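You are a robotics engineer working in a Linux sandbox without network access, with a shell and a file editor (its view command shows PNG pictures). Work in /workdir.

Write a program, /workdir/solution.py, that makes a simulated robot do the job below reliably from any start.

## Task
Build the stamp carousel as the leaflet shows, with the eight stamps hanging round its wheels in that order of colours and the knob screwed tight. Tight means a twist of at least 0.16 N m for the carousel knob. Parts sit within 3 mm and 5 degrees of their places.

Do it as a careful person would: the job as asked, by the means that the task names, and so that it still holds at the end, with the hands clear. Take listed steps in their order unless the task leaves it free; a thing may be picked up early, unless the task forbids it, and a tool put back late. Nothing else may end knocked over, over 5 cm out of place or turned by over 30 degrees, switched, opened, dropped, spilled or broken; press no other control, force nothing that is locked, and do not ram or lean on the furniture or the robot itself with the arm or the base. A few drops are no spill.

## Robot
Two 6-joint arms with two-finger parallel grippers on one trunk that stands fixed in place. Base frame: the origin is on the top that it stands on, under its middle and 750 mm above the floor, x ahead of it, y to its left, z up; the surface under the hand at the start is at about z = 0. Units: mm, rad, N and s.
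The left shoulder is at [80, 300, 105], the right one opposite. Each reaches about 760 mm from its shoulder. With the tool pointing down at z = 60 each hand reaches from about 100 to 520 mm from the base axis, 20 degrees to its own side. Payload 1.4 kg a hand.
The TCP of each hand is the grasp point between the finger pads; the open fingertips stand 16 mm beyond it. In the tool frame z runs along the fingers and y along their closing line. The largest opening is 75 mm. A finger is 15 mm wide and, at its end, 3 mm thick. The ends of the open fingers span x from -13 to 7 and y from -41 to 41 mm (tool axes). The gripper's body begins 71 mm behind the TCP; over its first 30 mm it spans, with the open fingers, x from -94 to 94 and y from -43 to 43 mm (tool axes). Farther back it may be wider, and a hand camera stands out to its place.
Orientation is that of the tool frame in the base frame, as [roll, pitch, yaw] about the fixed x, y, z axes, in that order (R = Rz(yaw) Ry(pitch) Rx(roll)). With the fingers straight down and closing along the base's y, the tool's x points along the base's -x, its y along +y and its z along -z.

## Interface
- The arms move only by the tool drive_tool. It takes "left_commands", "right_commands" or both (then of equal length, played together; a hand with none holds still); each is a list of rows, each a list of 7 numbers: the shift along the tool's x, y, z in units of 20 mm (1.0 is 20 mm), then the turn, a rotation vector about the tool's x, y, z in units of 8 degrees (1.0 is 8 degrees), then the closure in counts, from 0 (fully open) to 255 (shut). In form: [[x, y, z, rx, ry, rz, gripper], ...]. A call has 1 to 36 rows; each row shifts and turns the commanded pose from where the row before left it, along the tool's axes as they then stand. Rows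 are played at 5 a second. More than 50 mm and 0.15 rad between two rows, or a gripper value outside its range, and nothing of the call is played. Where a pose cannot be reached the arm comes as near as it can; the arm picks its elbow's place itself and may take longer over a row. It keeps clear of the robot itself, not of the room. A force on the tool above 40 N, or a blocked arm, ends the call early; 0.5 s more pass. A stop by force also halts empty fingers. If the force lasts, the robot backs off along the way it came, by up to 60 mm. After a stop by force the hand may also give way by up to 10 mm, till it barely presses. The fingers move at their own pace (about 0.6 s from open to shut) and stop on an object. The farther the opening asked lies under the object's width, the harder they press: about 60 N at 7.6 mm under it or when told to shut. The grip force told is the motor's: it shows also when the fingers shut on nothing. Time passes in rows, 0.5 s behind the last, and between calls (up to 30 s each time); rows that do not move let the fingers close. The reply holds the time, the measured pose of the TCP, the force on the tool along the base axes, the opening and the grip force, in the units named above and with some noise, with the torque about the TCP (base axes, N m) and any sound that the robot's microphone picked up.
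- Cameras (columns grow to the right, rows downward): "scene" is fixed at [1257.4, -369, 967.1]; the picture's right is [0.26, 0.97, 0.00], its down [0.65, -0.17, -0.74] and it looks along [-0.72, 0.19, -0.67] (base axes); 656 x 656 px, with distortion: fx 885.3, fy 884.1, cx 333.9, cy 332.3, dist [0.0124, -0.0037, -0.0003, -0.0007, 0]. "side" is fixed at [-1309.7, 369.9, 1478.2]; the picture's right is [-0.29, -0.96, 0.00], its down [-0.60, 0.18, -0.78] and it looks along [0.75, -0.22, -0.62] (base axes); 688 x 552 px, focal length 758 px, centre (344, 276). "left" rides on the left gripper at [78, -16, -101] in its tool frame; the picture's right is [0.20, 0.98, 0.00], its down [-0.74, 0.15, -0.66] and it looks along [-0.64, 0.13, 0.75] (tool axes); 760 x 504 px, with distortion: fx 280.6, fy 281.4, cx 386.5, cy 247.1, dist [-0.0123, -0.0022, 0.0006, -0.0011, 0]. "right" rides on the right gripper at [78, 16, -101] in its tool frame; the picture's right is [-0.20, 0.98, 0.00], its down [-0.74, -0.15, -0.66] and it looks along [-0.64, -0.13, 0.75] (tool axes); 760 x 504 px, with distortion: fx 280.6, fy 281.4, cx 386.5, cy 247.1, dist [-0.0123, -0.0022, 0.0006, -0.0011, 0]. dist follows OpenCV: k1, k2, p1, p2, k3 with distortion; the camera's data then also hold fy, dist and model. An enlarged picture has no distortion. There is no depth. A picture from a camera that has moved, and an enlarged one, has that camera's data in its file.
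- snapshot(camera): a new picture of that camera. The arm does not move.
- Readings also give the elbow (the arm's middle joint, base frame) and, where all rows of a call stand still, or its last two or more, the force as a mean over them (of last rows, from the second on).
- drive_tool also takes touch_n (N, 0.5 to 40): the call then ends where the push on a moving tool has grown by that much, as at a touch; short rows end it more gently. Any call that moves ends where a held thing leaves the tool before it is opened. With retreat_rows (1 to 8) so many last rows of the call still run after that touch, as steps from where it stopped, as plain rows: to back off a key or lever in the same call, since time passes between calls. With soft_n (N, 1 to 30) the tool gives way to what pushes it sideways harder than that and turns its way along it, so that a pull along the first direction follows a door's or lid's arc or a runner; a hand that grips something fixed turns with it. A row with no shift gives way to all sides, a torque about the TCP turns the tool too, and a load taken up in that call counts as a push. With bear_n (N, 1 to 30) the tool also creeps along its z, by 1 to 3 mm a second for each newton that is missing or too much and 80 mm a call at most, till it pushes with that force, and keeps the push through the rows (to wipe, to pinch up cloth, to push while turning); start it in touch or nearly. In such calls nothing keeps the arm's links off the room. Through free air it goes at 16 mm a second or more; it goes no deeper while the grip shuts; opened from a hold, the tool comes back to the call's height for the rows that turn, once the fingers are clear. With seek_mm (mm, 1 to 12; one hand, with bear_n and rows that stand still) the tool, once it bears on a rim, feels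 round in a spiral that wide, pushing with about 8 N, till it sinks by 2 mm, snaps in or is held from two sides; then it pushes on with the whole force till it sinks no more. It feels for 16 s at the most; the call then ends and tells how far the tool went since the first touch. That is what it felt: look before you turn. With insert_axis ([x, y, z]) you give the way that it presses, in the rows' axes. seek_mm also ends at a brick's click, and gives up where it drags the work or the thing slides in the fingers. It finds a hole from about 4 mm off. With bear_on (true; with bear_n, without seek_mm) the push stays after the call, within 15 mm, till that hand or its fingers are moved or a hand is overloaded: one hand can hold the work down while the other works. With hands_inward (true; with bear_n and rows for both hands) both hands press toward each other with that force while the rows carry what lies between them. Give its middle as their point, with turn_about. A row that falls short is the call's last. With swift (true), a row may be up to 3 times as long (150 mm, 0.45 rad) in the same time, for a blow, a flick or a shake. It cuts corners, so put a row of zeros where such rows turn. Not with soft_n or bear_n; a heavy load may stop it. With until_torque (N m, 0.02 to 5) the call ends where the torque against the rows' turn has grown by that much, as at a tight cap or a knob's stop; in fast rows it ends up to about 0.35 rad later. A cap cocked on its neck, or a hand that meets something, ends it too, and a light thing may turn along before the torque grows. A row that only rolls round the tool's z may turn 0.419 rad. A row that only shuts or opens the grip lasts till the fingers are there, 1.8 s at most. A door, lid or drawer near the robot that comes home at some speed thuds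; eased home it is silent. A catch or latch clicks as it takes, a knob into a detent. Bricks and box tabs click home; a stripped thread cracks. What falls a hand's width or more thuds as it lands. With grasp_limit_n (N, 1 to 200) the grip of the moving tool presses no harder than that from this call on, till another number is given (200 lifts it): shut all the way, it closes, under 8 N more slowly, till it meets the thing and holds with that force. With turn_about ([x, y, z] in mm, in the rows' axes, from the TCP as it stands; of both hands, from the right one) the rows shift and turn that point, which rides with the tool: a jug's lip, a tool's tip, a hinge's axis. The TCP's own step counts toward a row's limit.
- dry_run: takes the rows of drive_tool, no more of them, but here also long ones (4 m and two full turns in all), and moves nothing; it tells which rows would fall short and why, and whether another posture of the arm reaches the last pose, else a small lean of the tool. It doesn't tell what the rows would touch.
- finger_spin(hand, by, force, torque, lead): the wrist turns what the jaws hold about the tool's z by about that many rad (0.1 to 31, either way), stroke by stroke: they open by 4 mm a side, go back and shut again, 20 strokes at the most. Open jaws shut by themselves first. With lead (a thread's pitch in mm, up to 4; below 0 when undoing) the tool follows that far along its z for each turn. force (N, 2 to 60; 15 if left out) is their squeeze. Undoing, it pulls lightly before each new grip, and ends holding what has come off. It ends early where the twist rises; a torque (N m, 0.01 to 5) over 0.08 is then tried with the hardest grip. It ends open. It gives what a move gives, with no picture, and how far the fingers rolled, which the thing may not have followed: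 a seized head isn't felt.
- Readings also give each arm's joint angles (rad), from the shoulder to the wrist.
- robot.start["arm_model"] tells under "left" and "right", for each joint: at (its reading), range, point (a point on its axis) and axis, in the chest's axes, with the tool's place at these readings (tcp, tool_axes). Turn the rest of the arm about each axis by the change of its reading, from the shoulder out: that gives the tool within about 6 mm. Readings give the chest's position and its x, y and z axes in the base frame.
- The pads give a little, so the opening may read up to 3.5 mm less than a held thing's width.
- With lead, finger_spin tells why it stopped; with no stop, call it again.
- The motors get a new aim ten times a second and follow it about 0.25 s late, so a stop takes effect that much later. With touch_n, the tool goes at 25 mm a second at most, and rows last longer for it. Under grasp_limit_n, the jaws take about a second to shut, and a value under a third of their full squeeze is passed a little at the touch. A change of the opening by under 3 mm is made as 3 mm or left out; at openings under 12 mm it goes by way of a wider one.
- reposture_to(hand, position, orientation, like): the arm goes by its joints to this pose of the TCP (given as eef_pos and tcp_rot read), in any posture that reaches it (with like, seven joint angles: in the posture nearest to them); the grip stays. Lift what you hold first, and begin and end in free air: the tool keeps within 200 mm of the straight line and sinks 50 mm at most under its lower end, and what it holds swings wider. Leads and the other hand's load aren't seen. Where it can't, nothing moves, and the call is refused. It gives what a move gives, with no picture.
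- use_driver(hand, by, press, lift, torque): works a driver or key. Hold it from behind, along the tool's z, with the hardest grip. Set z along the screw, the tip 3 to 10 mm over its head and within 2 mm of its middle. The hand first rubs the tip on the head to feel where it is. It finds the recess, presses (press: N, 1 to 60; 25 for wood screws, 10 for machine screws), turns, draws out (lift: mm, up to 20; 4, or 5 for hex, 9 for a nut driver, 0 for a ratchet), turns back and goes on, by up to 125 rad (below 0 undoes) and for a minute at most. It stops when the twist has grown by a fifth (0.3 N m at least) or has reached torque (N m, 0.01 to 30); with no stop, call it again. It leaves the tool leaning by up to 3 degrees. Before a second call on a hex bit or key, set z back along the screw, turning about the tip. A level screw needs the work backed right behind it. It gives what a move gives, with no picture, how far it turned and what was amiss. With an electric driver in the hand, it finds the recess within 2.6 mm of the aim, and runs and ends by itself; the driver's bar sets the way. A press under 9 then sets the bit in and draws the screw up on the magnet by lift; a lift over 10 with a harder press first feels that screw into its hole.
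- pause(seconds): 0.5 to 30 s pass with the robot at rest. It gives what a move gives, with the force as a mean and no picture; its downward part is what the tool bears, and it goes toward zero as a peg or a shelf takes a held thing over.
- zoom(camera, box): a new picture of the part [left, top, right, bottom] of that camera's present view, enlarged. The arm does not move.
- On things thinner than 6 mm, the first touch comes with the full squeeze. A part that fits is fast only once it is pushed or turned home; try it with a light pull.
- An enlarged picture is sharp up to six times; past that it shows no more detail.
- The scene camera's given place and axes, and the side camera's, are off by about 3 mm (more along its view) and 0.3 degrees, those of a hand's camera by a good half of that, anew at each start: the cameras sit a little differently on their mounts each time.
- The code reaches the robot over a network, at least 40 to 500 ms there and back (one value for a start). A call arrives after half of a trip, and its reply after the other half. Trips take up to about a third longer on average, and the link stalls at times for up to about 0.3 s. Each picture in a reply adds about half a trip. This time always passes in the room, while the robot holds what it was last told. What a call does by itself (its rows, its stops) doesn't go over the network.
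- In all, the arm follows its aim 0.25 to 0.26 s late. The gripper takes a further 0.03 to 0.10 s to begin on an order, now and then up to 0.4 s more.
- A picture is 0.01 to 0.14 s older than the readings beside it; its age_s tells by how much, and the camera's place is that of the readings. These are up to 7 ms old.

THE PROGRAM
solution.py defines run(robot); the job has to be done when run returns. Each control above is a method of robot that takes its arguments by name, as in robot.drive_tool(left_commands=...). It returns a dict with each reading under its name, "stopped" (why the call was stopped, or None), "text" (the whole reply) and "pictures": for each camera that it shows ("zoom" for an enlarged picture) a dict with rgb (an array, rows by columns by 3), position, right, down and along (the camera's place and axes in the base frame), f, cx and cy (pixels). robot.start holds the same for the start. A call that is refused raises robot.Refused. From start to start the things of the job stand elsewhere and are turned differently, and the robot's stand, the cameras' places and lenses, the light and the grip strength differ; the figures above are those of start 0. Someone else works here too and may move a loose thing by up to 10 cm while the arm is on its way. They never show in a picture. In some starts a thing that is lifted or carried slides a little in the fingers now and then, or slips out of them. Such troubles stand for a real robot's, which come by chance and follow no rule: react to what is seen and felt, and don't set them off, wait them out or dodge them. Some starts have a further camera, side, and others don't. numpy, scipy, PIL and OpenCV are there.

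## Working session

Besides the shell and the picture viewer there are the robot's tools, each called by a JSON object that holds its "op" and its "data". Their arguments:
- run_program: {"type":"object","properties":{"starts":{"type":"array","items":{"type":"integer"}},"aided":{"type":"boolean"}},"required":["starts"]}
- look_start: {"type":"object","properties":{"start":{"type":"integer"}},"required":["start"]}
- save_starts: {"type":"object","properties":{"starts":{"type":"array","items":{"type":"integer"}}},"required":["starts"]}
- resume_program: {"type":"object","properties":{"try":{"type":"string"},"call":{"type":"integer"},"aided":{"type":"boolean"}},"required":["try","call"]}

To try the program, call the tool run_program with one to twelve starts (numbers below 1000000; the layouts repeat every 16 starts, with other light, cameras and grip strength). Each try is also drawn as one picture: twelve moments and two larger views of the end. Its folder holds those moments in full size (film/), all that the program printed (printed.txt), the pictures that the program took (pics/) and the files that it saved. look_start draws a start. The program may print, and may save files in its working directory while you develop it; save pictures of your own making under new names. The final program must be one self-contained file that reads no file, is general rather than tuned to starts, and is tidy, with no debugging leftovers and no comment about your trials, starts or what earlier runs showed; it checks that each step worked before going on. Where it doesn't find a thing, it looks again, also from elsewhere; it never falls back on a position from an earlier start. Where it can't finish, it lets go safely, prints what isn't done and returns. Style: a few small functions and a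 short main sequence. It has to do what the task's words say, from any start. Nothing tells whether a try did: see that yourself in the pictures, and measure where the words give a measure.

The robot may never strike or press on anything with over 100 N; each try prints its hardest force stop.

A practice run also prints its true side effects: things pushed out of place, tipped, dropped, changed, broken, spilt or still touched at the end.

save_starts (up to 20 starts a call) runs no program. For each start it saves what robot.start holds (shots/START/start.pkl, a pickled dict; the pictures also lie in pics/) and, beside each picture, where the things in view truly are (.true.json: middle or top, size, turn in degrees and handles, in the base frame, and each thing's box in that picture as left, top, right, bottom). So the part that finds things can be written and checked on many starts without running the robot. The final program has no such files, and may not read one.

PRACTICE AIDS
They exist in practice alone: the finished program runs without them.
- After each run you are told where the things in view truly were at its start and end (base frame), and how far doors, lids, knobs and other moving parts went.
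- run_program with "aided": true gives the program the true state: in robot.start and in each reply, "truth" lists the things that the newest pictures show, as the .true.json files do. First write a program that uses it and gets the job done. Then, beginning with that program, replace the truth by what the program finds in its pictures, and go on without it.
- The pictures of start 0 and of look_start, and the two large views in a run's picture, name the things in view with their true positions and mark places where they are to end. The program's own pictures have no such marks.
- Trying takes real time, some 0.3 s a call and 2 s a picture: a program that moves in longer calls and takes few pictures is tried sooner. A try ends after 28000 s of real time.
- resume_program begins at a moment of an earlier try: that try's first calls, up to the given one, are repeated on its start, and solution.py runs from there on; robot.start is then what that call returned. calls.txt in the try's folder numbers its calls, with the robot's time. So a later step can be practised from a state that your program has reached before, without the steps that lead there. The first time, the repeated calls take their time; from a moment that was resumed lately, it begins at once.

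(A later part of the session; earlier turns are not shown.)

View /tmp/m.jpg

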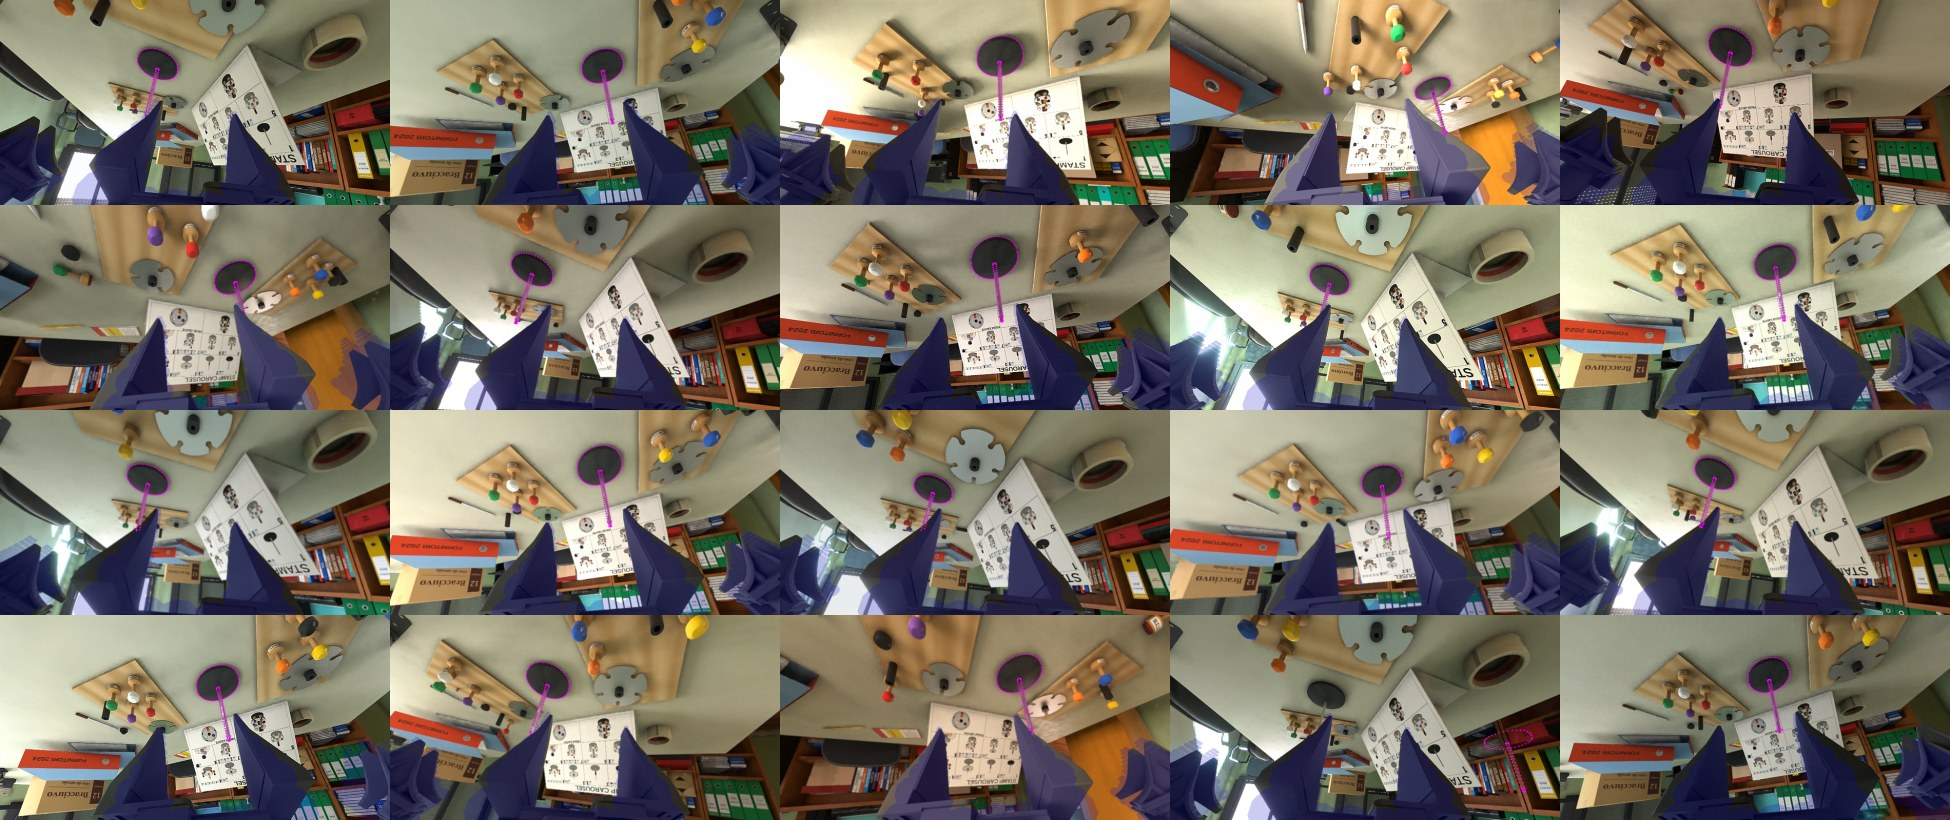

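```bash
cd /workdir && ls && wc -l src/*.py dev/*.py && cat build.py && cat src/10_geometry.py src/20_body.py
```

```text
build.py
dev
pics
runs
shots
solution.py
src
start0
   71 src/10_geometry.py
   93 src/20_body.py
  110 src/30_shapes.py
  157 src/40_vision.py
   73 src/45_find.py
  104 src/50_arm.py
   22 src/99_debug.py
   41 dev/base.py
   23 dev/c1.py
   36 dev/c2.py
   15 dev/c3.py
   29 dev/collect.py
   14 dev/f1.py
   18 dev/g1.py
   15 dev/g2.py
   19 dev/k0.py
   60 dev/kin.py
   28 dev/m1.py
   11 dev/mont.py
   33 dev/off.py
   49 dev/sv.py
   13 dev/t1.py
   98 dev/v0.py
  145 dev/vis.py
 1277 total
import glob,sys,re
final='final' in sys.argv
main=[a for a in sys.argv[1:] if a.endswith('.py')]
parts=[open(f).read().rstrip('\n') for f in sorted(glob.glob('/workdir/src/*.py')) if not(final and 'debug' in f)]
parts+=[open(f).read() for f in main]
s='\n\n\n'.join(parts)+'\n'
if final: s=''.join(l for l in s.splitlines(True) if '# DEBUG' not in l)
open('/workdir/solution.py','w').write(s)
print(len(s.splitlines()),'lines')
"""Builds the stamp carousel with two arms, guided by their hand cameras.

Lengths are in mm, angles in rad; a pose is a 4 x 4 matrix in the base frame.
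"""
from dataclasses import dataclass, field
from itertools import product

import cv2
import numpy as np
from numpy.linalg import inv, norm
from scipy.ndimage import gaussian_filter1d, maximum_filter
from scipy.optimize import least_squares, linear_sum_assignment

DEG = np.pi / 180
X, Y, Z = np.eye(3)


class Trouble(Exception):
    """A step did not work; it may be tried again."""


# ---------------------------------------------------------------- geometry

def rot(vector):
    return cv2.Rodrigues(np.asarray(vector, float))[0]


def rotvec(matrix):
    return cv2.Rodrigues(np.ascontiguousarray(matrix))[0].ravel()


def unit(v):
    return v / norm(v, axis=-1, keepdims=True)


def frame(R=np.eye(3), p=(0, 0, 0)):
    T = np.eye(4)
    T[:3, :3], T[:3, 3] = R, p
    return T


def apply(T, points):
    return np.asarray(points) @ T[:3, :3].T + T[:3, 3]


def shifted(T, by):
    return frame(T[:3, :3], T[:3, 3] + by)


def twist(x, centre):
    """The motion that turns by x[3:] about centre and shifts by x[:3]."""
    R = rot(x[3:])
    return frame(R, centre + x[:3] - R @ centre)


def between(A, B, t):
    R = rot(t * rotvec(B[:3, :3] @ A[:3, :3].T)) @ A[:3, :3]
    return frame(R, A[:3, 3] + t * (B[:3, 3] - A[:3, 3]))


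def bearing(v):
    return np.arctan2(v[1], v[0])


def level(angle):
    return np.array([np.cos(angle), np.sin(angle), 0])


def tool(p, heading, tilt):
    """Tool pose with a level closing line and the fingers tilted from straight down toward heading."""
    return frame(rot(heading * Z) @ rot((np.pi - tilt) * Y), p)
# ---------------------------------------------------------------- the robot's body

SIDES = {"left": 1, "right": -1}
LOW = np.array([-2.58, -1.536, 0.035, -1.536, -1.536, -2.059])
HIGH = np.array([2.58, 2.059, 3.054, 1.536, 1.536, 2.059])
UPPER_ARM, FOREARM, WRIST_LINK = 264, np.array([245, 0, 60]), 74
WRIST_TO_TCP = np.array([44, 0, 166.3])
FLANGE = rot(np.pi / 2 * Y)


def shoulder_axis(side):
    return np.array([60.0, 300 * side, 105])


def forward(side, q):
    """Tool pose and the places of shoulder, elbow, both wrist joints and the wrist motor."""
    yaw = rot(q[0] * Z)
    pitches = [yaw @ rot(a * Y) for a in np.cumsum(q[1:4]) - [0, np.pi / 2, np.pi / 2]]
    shoulder = shoulder_axis(side) + 20 * yaw[:, 0]
    elbow = shoulder + UPPER_ARM * pitches[0][:, 2]
    wrist = elbow + pitches[1] @ FOREARM
    knuckle = wrist + WRIST_LINK * pitches[2][:, 0]
    R = pitches[2] @ rot(-q[4] * Z) @ rot(q[5] * X) @ FLANGE
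    return frame(R, knuckle + R @ WRIST_TO_TCP), [shoulder, elbow, wrist, knuckle, knuckle + 68 * pitches[2][:, 2]]


def inverse(side, T):
    """Joint angles for a tool pose, limits aside; None where the arm is too short."""
    knuckle = T[:3, 3] - T[:3, :3] @ WRIST_TO_TCP - shoulder_axis(side)
    yaw = bearing(knuckle)
    M = rot(-yaw * Z) @ T[:3, :3] @ FLANGE.T
    pitch = (np.arctan2(-M[2, 0], M[0, 0]) + 2) % (2 * np.pi) - 2
    out = norm(knuckle[:2]) - 20 - WRIST_LINK * np.cos(pitch)
    up = knuckle[2] + WRIST_LINK * np.sin(pitch)
    fore = norm(FOREARM)
    cosine = (out ** 2 + up ** 2 - UPPER_ARM ** 2 - fore ** 2) / (2 * UPPER_ARM * fore)
    if abs(cosine) > 1:
        return None
    bend = np.arccos(cosine)
    shoulder = np.arctan2(out, up) - np.arctan2(fore * np.sin(bend), UPPER_ARM + fore * cosine)
    elbow = bend + np.arctan2(FOREARM[2], FOREARM[0])
    return np.array([yaw, shoulder, elbow, pitch - shoulder - elbow + np.pi / 2,
                     -np.arcsin(np.clip(M[1, 0], -1, 1)), np.arctan2(-M[1, 2], M[1, 1])])


def finger_balls():
    """One finger as balls [x, y, z, radius] in the tool frame, y counted from its pad."""
    rows = [(14, 3.5, -7), (8, 4, -12), (1, 4.5, -19), (-7, 5.5, -26), (-15, 7, -33),
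            (-24, 12, -41), (-36, 17, -60), (-50, 23, -94), (-69, 23, -94)]
    return np.array([[x, t / 2, z, t / 2] for z, t, far in rows
                     for x in np.linspace(7 - t / 2, far + t / 2, int((7 - far - t) / max(5, t)) + 2)])


FINGER = finger_balls()
PALM = np.array([[x, y, -79, 15] for x in (-8, -26, -44, -62, -79) for y in (-28, -10, 10, 28)]
                + [[-44, 0, z, 32] for z in (-110, -140, -170)] + [[-82, 0, -104, 22]])


def hand_balls(side, gap):
    finger = FINGER + [0, gap / 2, 0, 0]
    camera = [[x, -side * (x + 44) / 8, -112, 8] for x in range(-5, 70, 12)] + [[85, -17.5 * side, -109, 18]]
    return np.vstack([finger, finger * [1, -1, 1, 1], PALM, camera])


def link_balls(joints):
    shoulder, elbow, wrist, knuckle, motor = joints
    t = np.linspace(0, 1, 7)[:, None]
    centres = np.vstack([shoulder + t[2:] * (elbow - shoulder), elbow + t[1:] * (wrist - elbow), knuckle, motor])
    return np.c_[centres, [40] * 4 + [50, 50, 45, 42, 40, 38, 40, 40, 48]]


def placed(T, balls):
    return np.c_[apply(T, balls[:, :3]), balls[:, 3]]


def cylinder(T, radius, bottom, top):
    """A cylinder along the z of pose T, as [centre, axis, radius, half length]."""
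    return [*apply(T, [0, 0, (bottom + top) / 2]), *T[:3, 2], radius, (top - bottom) / 2]


STANDS = np.array([cylinder(frame(), 47, 0, 55), cylinder(frame(), 38, 55, 115),
                   cylinder(frame(p=(-10, 0, 0)), 32, 115, 900)]
                  + [cylinder(frame(p=(60, y, 0)), r, 0, top) for y in (300, -300) for r, top in ((40, 60), (52, 140))])


def gaps_to(balls, cylinders):
    """Distance from each ball to each cylinder, negative where they overlap."""
    offset = balls[:, None, :3] - cylinders[:, :3]
    along = (offset * cylinders[:, 3:6]).sum(2)
    radial = np.sqrt(np.maximum((offset ** 2).sum(2) - along ** 2, 0)) - cylinders[:, 6]
    axial = abs(along) - cylinders[:, 7]
    inside = np.minimum(np.maximum(radial, axial), 0)
    return np.hypot(np.maximum(radial, 0), np.maximum(axial, 0)) + inside - balls[:, 3:]
```

```bash
cd /workdir && cat src/30_shapes.py src/40_vision.py
```

```text
# ---------------------------------------------------------------- the parts

class Shape:
    """A solid of revolution about z, given by its profile [radius, height] from the bottom up."""

    def __init__(self, profile, solids, rings=(), rests=(), slots=0):
        self.profile = np.array(profile, float)
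        self.solids = solids        # cylinders (radius, bottom, top) that enclose it
        self.rings = rings          # further circles that show: bores and changes of colour
        self.radius, self.height = self.profile.max(0)
        self.rests = [(0, self.height / 2), *rests]     # (tilt, height of its middle) at rest
        self.slots = slots
        self.sketches = {}

    def hides(self, points, eye):
        """Which points the shape hides from the eye, both in its own frame."""
        far = norm(points, axis=1).max(initial=0) + self.radius
        samples = points[:, None] + unit(eye - points)[:, None] * np.geomspace(0.5, far, 40)[:, None]
        heights = self.profile[:, 1] + 1e-4 * np.arange(len(self.profile))
        walls = [np.interp(samples[..., 2] + d, heights, self.profile[:, 0], left=0, right=0) for d in (-0.05, 0.05)]
        return (norm(samples[..., :2], axis=2) + 0.06 < np.minimum(*walls)).any(1)

    def contour(self, eye, step, with_slots=True):
        """Points and tangents of the edges seen from the eye."""
        corners = np.vstack([[0, 0], self.profile, [0, self.height]])
        walls, azimuth, distance = np.diff(corners, axis=0), bearing(eye), norm(eye[:2])
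        with_slots = with_slots and self.slots
        edges = [self.slotted_rim(step)] if with_slots else []
        for i, (r, h) in enumerate([*self.profile, *self.rings]):
            a = np.linspace(0, 2 * np.pi, int(np.clip(2 * np.pi * r / step, 8, 120)), endpoint=False)
            if i < len(self.profile):
                facing = [dh * (distance * np.cos(a) - r) > dr * (eye[2] - h) for dr, dh in walls[i:i + 2]]
                a = a[facing[0] != facing[1]]
            if with_slots and r == self.radius:
                a = a[(abs(np.sin((a + azimuth) * self.slots / 2)) * 2 * r / self.slots > 11) & (h == 0)]
            c, s = np.cos(a + azimuth), np.sin(a + azimuth)
            edges.append((np.c_[r * c, r * s, h + 0 * a], np.c_[-s, c, 0 * a]))
        for (r, h), (dr, dh) in zip(corners, walls):
            cosine = (r + dr / dh * (eye[2] - h)) / (distance + 1e-6) if dh > 0 else 2
            if abs(cosine) < 1:
                n = int(np.clip(np.hypot(dr, dh) / step, 1, 60))
                for out in (level(azimuth + np.arccos(cosine)), level(azimuth - np.arccos(cosine))):
                    wall = out * dr + dh * Z
                    edges.append((out * r + h * Z + (np.arange(n)[:, None] + 0.5) / n * wall, np.tile(unit(wall), (n, 1))))
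        points, tangents = (np.vstack(e) for e in zip(*edges))
        seen = ~self.hides(points, eye)
        return points[seen], tangents[seen]

    def slotted_rim(self, step):
        R = self.radius
        half = np.r_[R - 18 + 6.5 * np.exp(1j * np.linspace(np.pi, 0.93, 8)), R - 8 + 5.2j,
                     R * np.exp(1j * np.linspace(np.arcsin(10.25 / R), np.pi / self.slots, 14))]
        length = np.r_[0, np.cumsum(abs(np.diff(half)) * np.where(np.arange(len(half) - 1) < 9, 1.8, 1))]
        u = np.arange(0.5, length[-1], max(step, 1.5))
        p = np.interp(u, length, half)
        t = np.interp(u + 0.01, length, half) - p
        turns = np.exp(2j * np.pi * np.arange(self.slots) / self.slots)[:, None]
        p, t = ((np.r_[w, w.conj()] * turns).ravel() for w in (p, t / abs(t)))
        return np.c_[p.real, p.imag, np.full(len(p), DISC)], np.c_[t.real, t.imag, np.zeros(len(t))]

    def sketch(self, eye):
        """A coarse contour about the shape's middle, kept for each angle of view."""
        polar = round(np.arccos(eye[2] / norm(eye)) / 0.07)
        if polar not in self.sketches:
            middle = self.height / 2 * Z
            points, tangents = self.contour(middle + rot(0.07 * polar * Y) @ (350 * Z), 3 + self.radius / 12, False)
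            self.sketches[polar] = points - middle, tangents
        turn = rot(bearing(eye) * Z).T
        return [v @ turn for v in self.sketches[polar]]


def wheel_shape(radius, slots):
    return Shape([(radius, 0), (radius, DISC), (12, DISC), (12, 22)], [(radius, 0, DISC), (12, DISC, 22)],
                 rings=[(12, DISC), (4.3, 22)], slots=slots)


DISC = 4
ROD_TOP = 182
FOOT = Shape([(60, 0), (60, 10), (4, 16), (4, 171), (2.8, 172), (2.8, 180.5), (2, ROD_TOP)],
             [(60, 0, 16), (4, 16, ROD_TOP)], rings=[(4, 16)])
TUBE = Shape([(9, 0), (9, 55)], [(9, 0, 55)], rings=[(4.3, 0), (4.3, 55)], rests=[(90 * DEG, 9)])
LARGE_WHEEL, SMALL_WHEEL = wheel_shape(70, 5), wheel_shape(56, 3)
STAMP = Shape([(13, 0), (13, 2.2), (15, 2.2), (15, 15.2), (4.5, 19.3), (4.5, 44.7), (12, 51.7), (12, 64), (6.9, 69)],
              [(15, 0, 17), (4.5, 17, 48), (12, 48, 69)], rings=[(4.5, 44.7)], rests=[(93.5 * DEG, 13.8)])
KNOB = Shape([(7.8, 0), (7.8, 8.2), (14, 8.2), (14, 20.3), (8.5, 24)], [(7.8, 0, 8.2), (14, 8.2, 24)],
             rests=[(90 * DEG, 14), (180 * DEG, 12)])


@dataclass(eq=False)
class Part:
    shape: Shape
    pose: np.ndarray
    name: str = ""
    colour: np.ndarray = None
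    score: float = 0

    def at(self, height):
        return self.pose[:3, 3] + height * self.pose[:3, 2]

    def middle(self):
        return self.at(self.shape.height / 2)

    def upright(self):
        return self.pose[2, 2] > 0.9

    def cylinders(self):
        return [cylinder(self.pose, *solid) for solid in self.shape.solids]

    def moved(self, motion):
        return Part(self.shape, motion @ self.pose, self.name, self.colour, self.score)
# ---------------------------------------------------------------- pictures

def camera_pose(picture):
    return frame(rot(rotvec(np.array([picture["right"], picture["down"], picture["along"]]).T)), picture["position"])


class View:
    """A picture with its camera; what the robot itself hides is masked."""

    def __init__(self, picture, pose, robot_balls):
        self.rgb, self.pose = picture["rgb"], pose
        self.f, self.centre = picture["f"], np.array([picture["cx"], picture["cy"]])
        self.size = np.array(self.rgb.shape[1::-1])
        self.image = np.sqrt(self.rgb.astype(np.float32) + 6) * 16
        self.fields = {}
        self.mask = np.ones(self.rgb.shape[:2], np.uint8)
        circle = np.array([level(a) for a in np.arange(12) * np.pi / 6])
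        for *centre, radius in robot_balls:
            ray = unit(centre - self.eye())
            across = unit(np.cross(ray, pose[:3, 1] + 0.01))
            rim = centre + (radius + 0.7) * circle @ [across, np.cross(ray, across), ray]
            if self.depth(rim).min() > 15:
                cv2.fillConvexPoly(self.mask, self.px(rim).astype(np.int32), 0)

    def eye(self):
        return self.pose[:3, 3]

    def depth(self, points):
        return (points - self.eye()) @ self.pose[:3, 2]

    def px(self, points):
        local = (np.asarray(points, float) - self.eye()) @ self.pose[:3, :3]
        return self.f * local[..., :2] / np.maximum(local[..., 2:], 1) + self.centre

    def sees(self, points):
        u = self.px(points)
        inside = ((u > 3) & (u < self.size - 4)).all(-1)
        u = np.where(inside[..., None], u, 0).astype(int)
        return inside & (self.mask[u[..., 1], u[..., 0]] > 0)

    def normals(self, points, tangents):
        t = unit(self.px(points + 0.01 * tangents) - self.px(points) + 1e-12)
        return np.c_[t[:, 1], -t[:, 0]]

    def field(self, blur):
        """The edges as complex numbers: strength up to 1, and twice their normal's angle."""
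        if blur not in self.fields:
            smooth = cv2.GaussianBlur(self.image, (0, 0), 1.0)
            gx, gy = cv2.Sobel(smooth, -1, 1, 0) / 8, cv2.Sobel(smooth, -1, 0, 1) / 8
            xx, yy, xy = ((a * b).sum(2) for a, b in ((gx, gx), (gy, gy), (gx, gy)))
            z = np.dstack([xx - yy, 2 * xy]) * (self.mask / (xx + yy + 20))[..., None]
            z = cv2.GaussianBlur(z, (0, 0), blur) * max(1, blur / 1.5)
            z[[0, -1]] = z[:, [0, -1]] = 0
            self.fields[blur] = (z[..., 0] + 1j * z[..., 1]).astype(np.complex64).ravel()
        return self.fields[blur]

    def scores(self, points, tangents, shifts, blur):
        """How well a contour fits the edges, for each of many small shifts (of all its points, or of each)."""
        n = self.normals(points, tangents)
        K = (np.array([[self.f, 0, self.centre[0] + 0.5], [0, self.f, self.centre[1] + 0.5], [0, 0, 1]])
             @ self.pose[:3, :3].T).astype(np.float32)
        here, there = (points - self.eye()).astype(np.float32) @ K.T, shifts.astype(np.float32) @ K.T
        x, y, depth = (here[:, i] + there[..., i] for i in range(3))
        x, y = (np.clip(u / np.maximum(depth, 1), 0, size - 1).astype(np.int32) for u, size in zip((x, y), self.size))
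        wanted = ((n[:, 0] - 1j * n[:, 1]) ** 2).astype(np.complex64)
        return (self.field(blur).take(y * int(self.size[0]) + x) @ wanted).real / len(n)

    def outline(self, parts, in_front=(), step_px=4):
        """The parts' edges that neither they, the things in front nor the robot hide."""
        edges = []
        for part in parts:
            eye = apply(inv(part.pose), self.eye())
            points, tangents = part.shape.contour(eye, step_px * norm(eye) / self.f)
            points, tangents = apply(part.pose, points), tangents @ part.pose[:3, :3].T
            seen = self.sees(points)
            for other in [*parts, *in_front]:
                if other is not part and seen.any():
                    seen[seen] = ~self.hidden(points[seen], other)
            edges.append((points[seen], tangents[seen]))
        return [np.vstack(e) for e in zip(*edges)]

    def hidden(self, points, part):
        """Which points lie behind the part's cylinders."""
        local, eye = apply(inv(part.pose), points), apply(inv(part.pose), self.eye())
        ray = eye - local
        nearest = -(local[:, :2] * ray[:, :2]).sum(1) / (ray[:, :2] ** 2).sum(1)
        behind = np.zeros(len(points), bool)
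        for radius, *ends in part.shape.solids:
            enter, leave = np.sort([(h - local[:, 2]) / (ray[:, 2] + 1e-9) for h in ends], axis=0).clip(0.004, 1)
            t = nearest.clip(enter, leave)[:, None]
            behind |= (leave > enter) & (norm((local + t * ray)[:, :2], axis=1) < radius)
        return behind

    def edges(self, pixels, normals, reach):
        """For each pixel, the way along its normal to the likeliest edge, and that edge's weight."""
        way = np.arange(-reach - 3, reach + 3.01, 0.5)
        rows = []
        for aside in (-1.5, 0, 1.5):
            u = (pixels + aside * normals[:, ::-1] * [-1, 1])[:, None] + normals[:, None] * way[:, None]
            rows.append(cv2.remap(self.image, u.astype(np.float32), None, cv2.INTER_LINEAR, borderMode=cv2.BORDER_REPLICATE))
        slope = 2 * norm(gaussian_filter1d(sum(rows) / 3, 1.6, axis=1, order=1), axis=2)
        askew = norm(gaussian_filter1d(rows[2] - rows[0], 1.6, axis=1), axis=2)[:, 6:-6] / 2
        a, b, c, way = slope[:, 5:-7], slope[:, 6:-6], slope[:, 7:-5], way[6:-6]
        merit = np.sqrt(b) * np.exp(-0.7 * (way / reach) ** 2) * ((b >= a) & (b >= c) & (b > 1.5) & (b > askew))
        best = np.arange(len(pixels)), merit.argmax(1)
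        a, b, c = a[best], b[best], c[best]
        return way[best[1]] + 0.25 * (a - c) / np.minimum(a - 2 * b + c, -1e-6), (merit[best] > 0) * b ** 2 / (b ** 2 + 16)

    def colour(self, point, radius):
        x, y = self.px(point).clip(0, self.size - 1).astype(int)
        r = max(1, int(radius * self.f / max(self.depth(point), 30)))
        return np.median(self.rgb[max(y - r, 0):y + r + 1, max(x - r, 0):x + r + 1].reshape(-1, 3), axis=0)


def nudges(edges, centre, sigma, draws):
    """Random twists about centre, and how each shifts the points."""
    x = np.random.default_rng(0).uniform(-2, 2, (draws, 6)) * sigma
    x[0] = 0
    return x, x[:, None, :3] + np.cross(x[:, None, 3:], edges - centre)


def search(view, parts, centre, sigma, in_front=()):
    """The rough motion, within twice sigma, that lays the parts' outline on the picture's edges."""
    motion, sigma = np.eye(4), np.array(sigma, float)
    for blur, width in ((5, 1), (3, 0.35), (1.5, 0.12)):
        points, tangents = view.outline([p.moved(motion) for p in parts], in_front, 7)
        if len(points) < 10:
            break
        x, shifts = nudges(points, centre, sigma * width, 2500)
        scores = view.scores(points, tangents, shifts, blur) - 0.002 * ((x / (sigma + 1e-9)) ** 2).sum(1)
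        motion = twist(x[scores.argmax()], centre) @ motion
        centre = centre + x[scores.argmax(), :3]
    return motion


def align(views, parts, centre, sigma, in_front=(), start=np.eye(4), reaches=(6, 4, 3, 2)):
    """The motion that fits the parts' outline to the edges, the share of it that fits, and its information."""
    x = np.r_[apply(start, centre) - centre, rotvec(start[:3, :3])]
    prior = np.diag(1 / np.array(sigma, float) ** 2)
    for reach in reaches:
        now, rows = [p.moved(twist(x, centre)) for p in parts], []
        for view in views:
            points, tangents = view.outline(now, in_front)
            if len(points):
                pixels, normals = view.px(points), view.normals(points, tangents)
                G = np.stack([((view.px(points + 0.01 * e) - pixels) * normals).sum(1) * 100 for e in (X, Y, Z)], 1)
                rows.append(np.c_[G, np.cross(points - centre - x[:3], G), *view.edges(pixels, normals, reach)])
        if sum(map(len, rows)) < 12:
            return start, 0, prior
        rows = np.vstack(rows)
        J, way, weight, step = rows[:, :6], rows[:, 6], rows[:, 7], np.zeros(6)
        for scale in reach / np.array([2, 3, 4, 4]):
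            w = weight / (1 + ((way - J @ step) / scale) ** 2) ** 2
            information = J.T @ (J * w[:, None])
            step = np.linalg.solve(information + prior, J.T @ (w * way) - prior @ x)
        x = x + step
    return twist(x, centre), np.mean((abs(way - J @ step) < 1.2) & (weight > 0.2)), information
```

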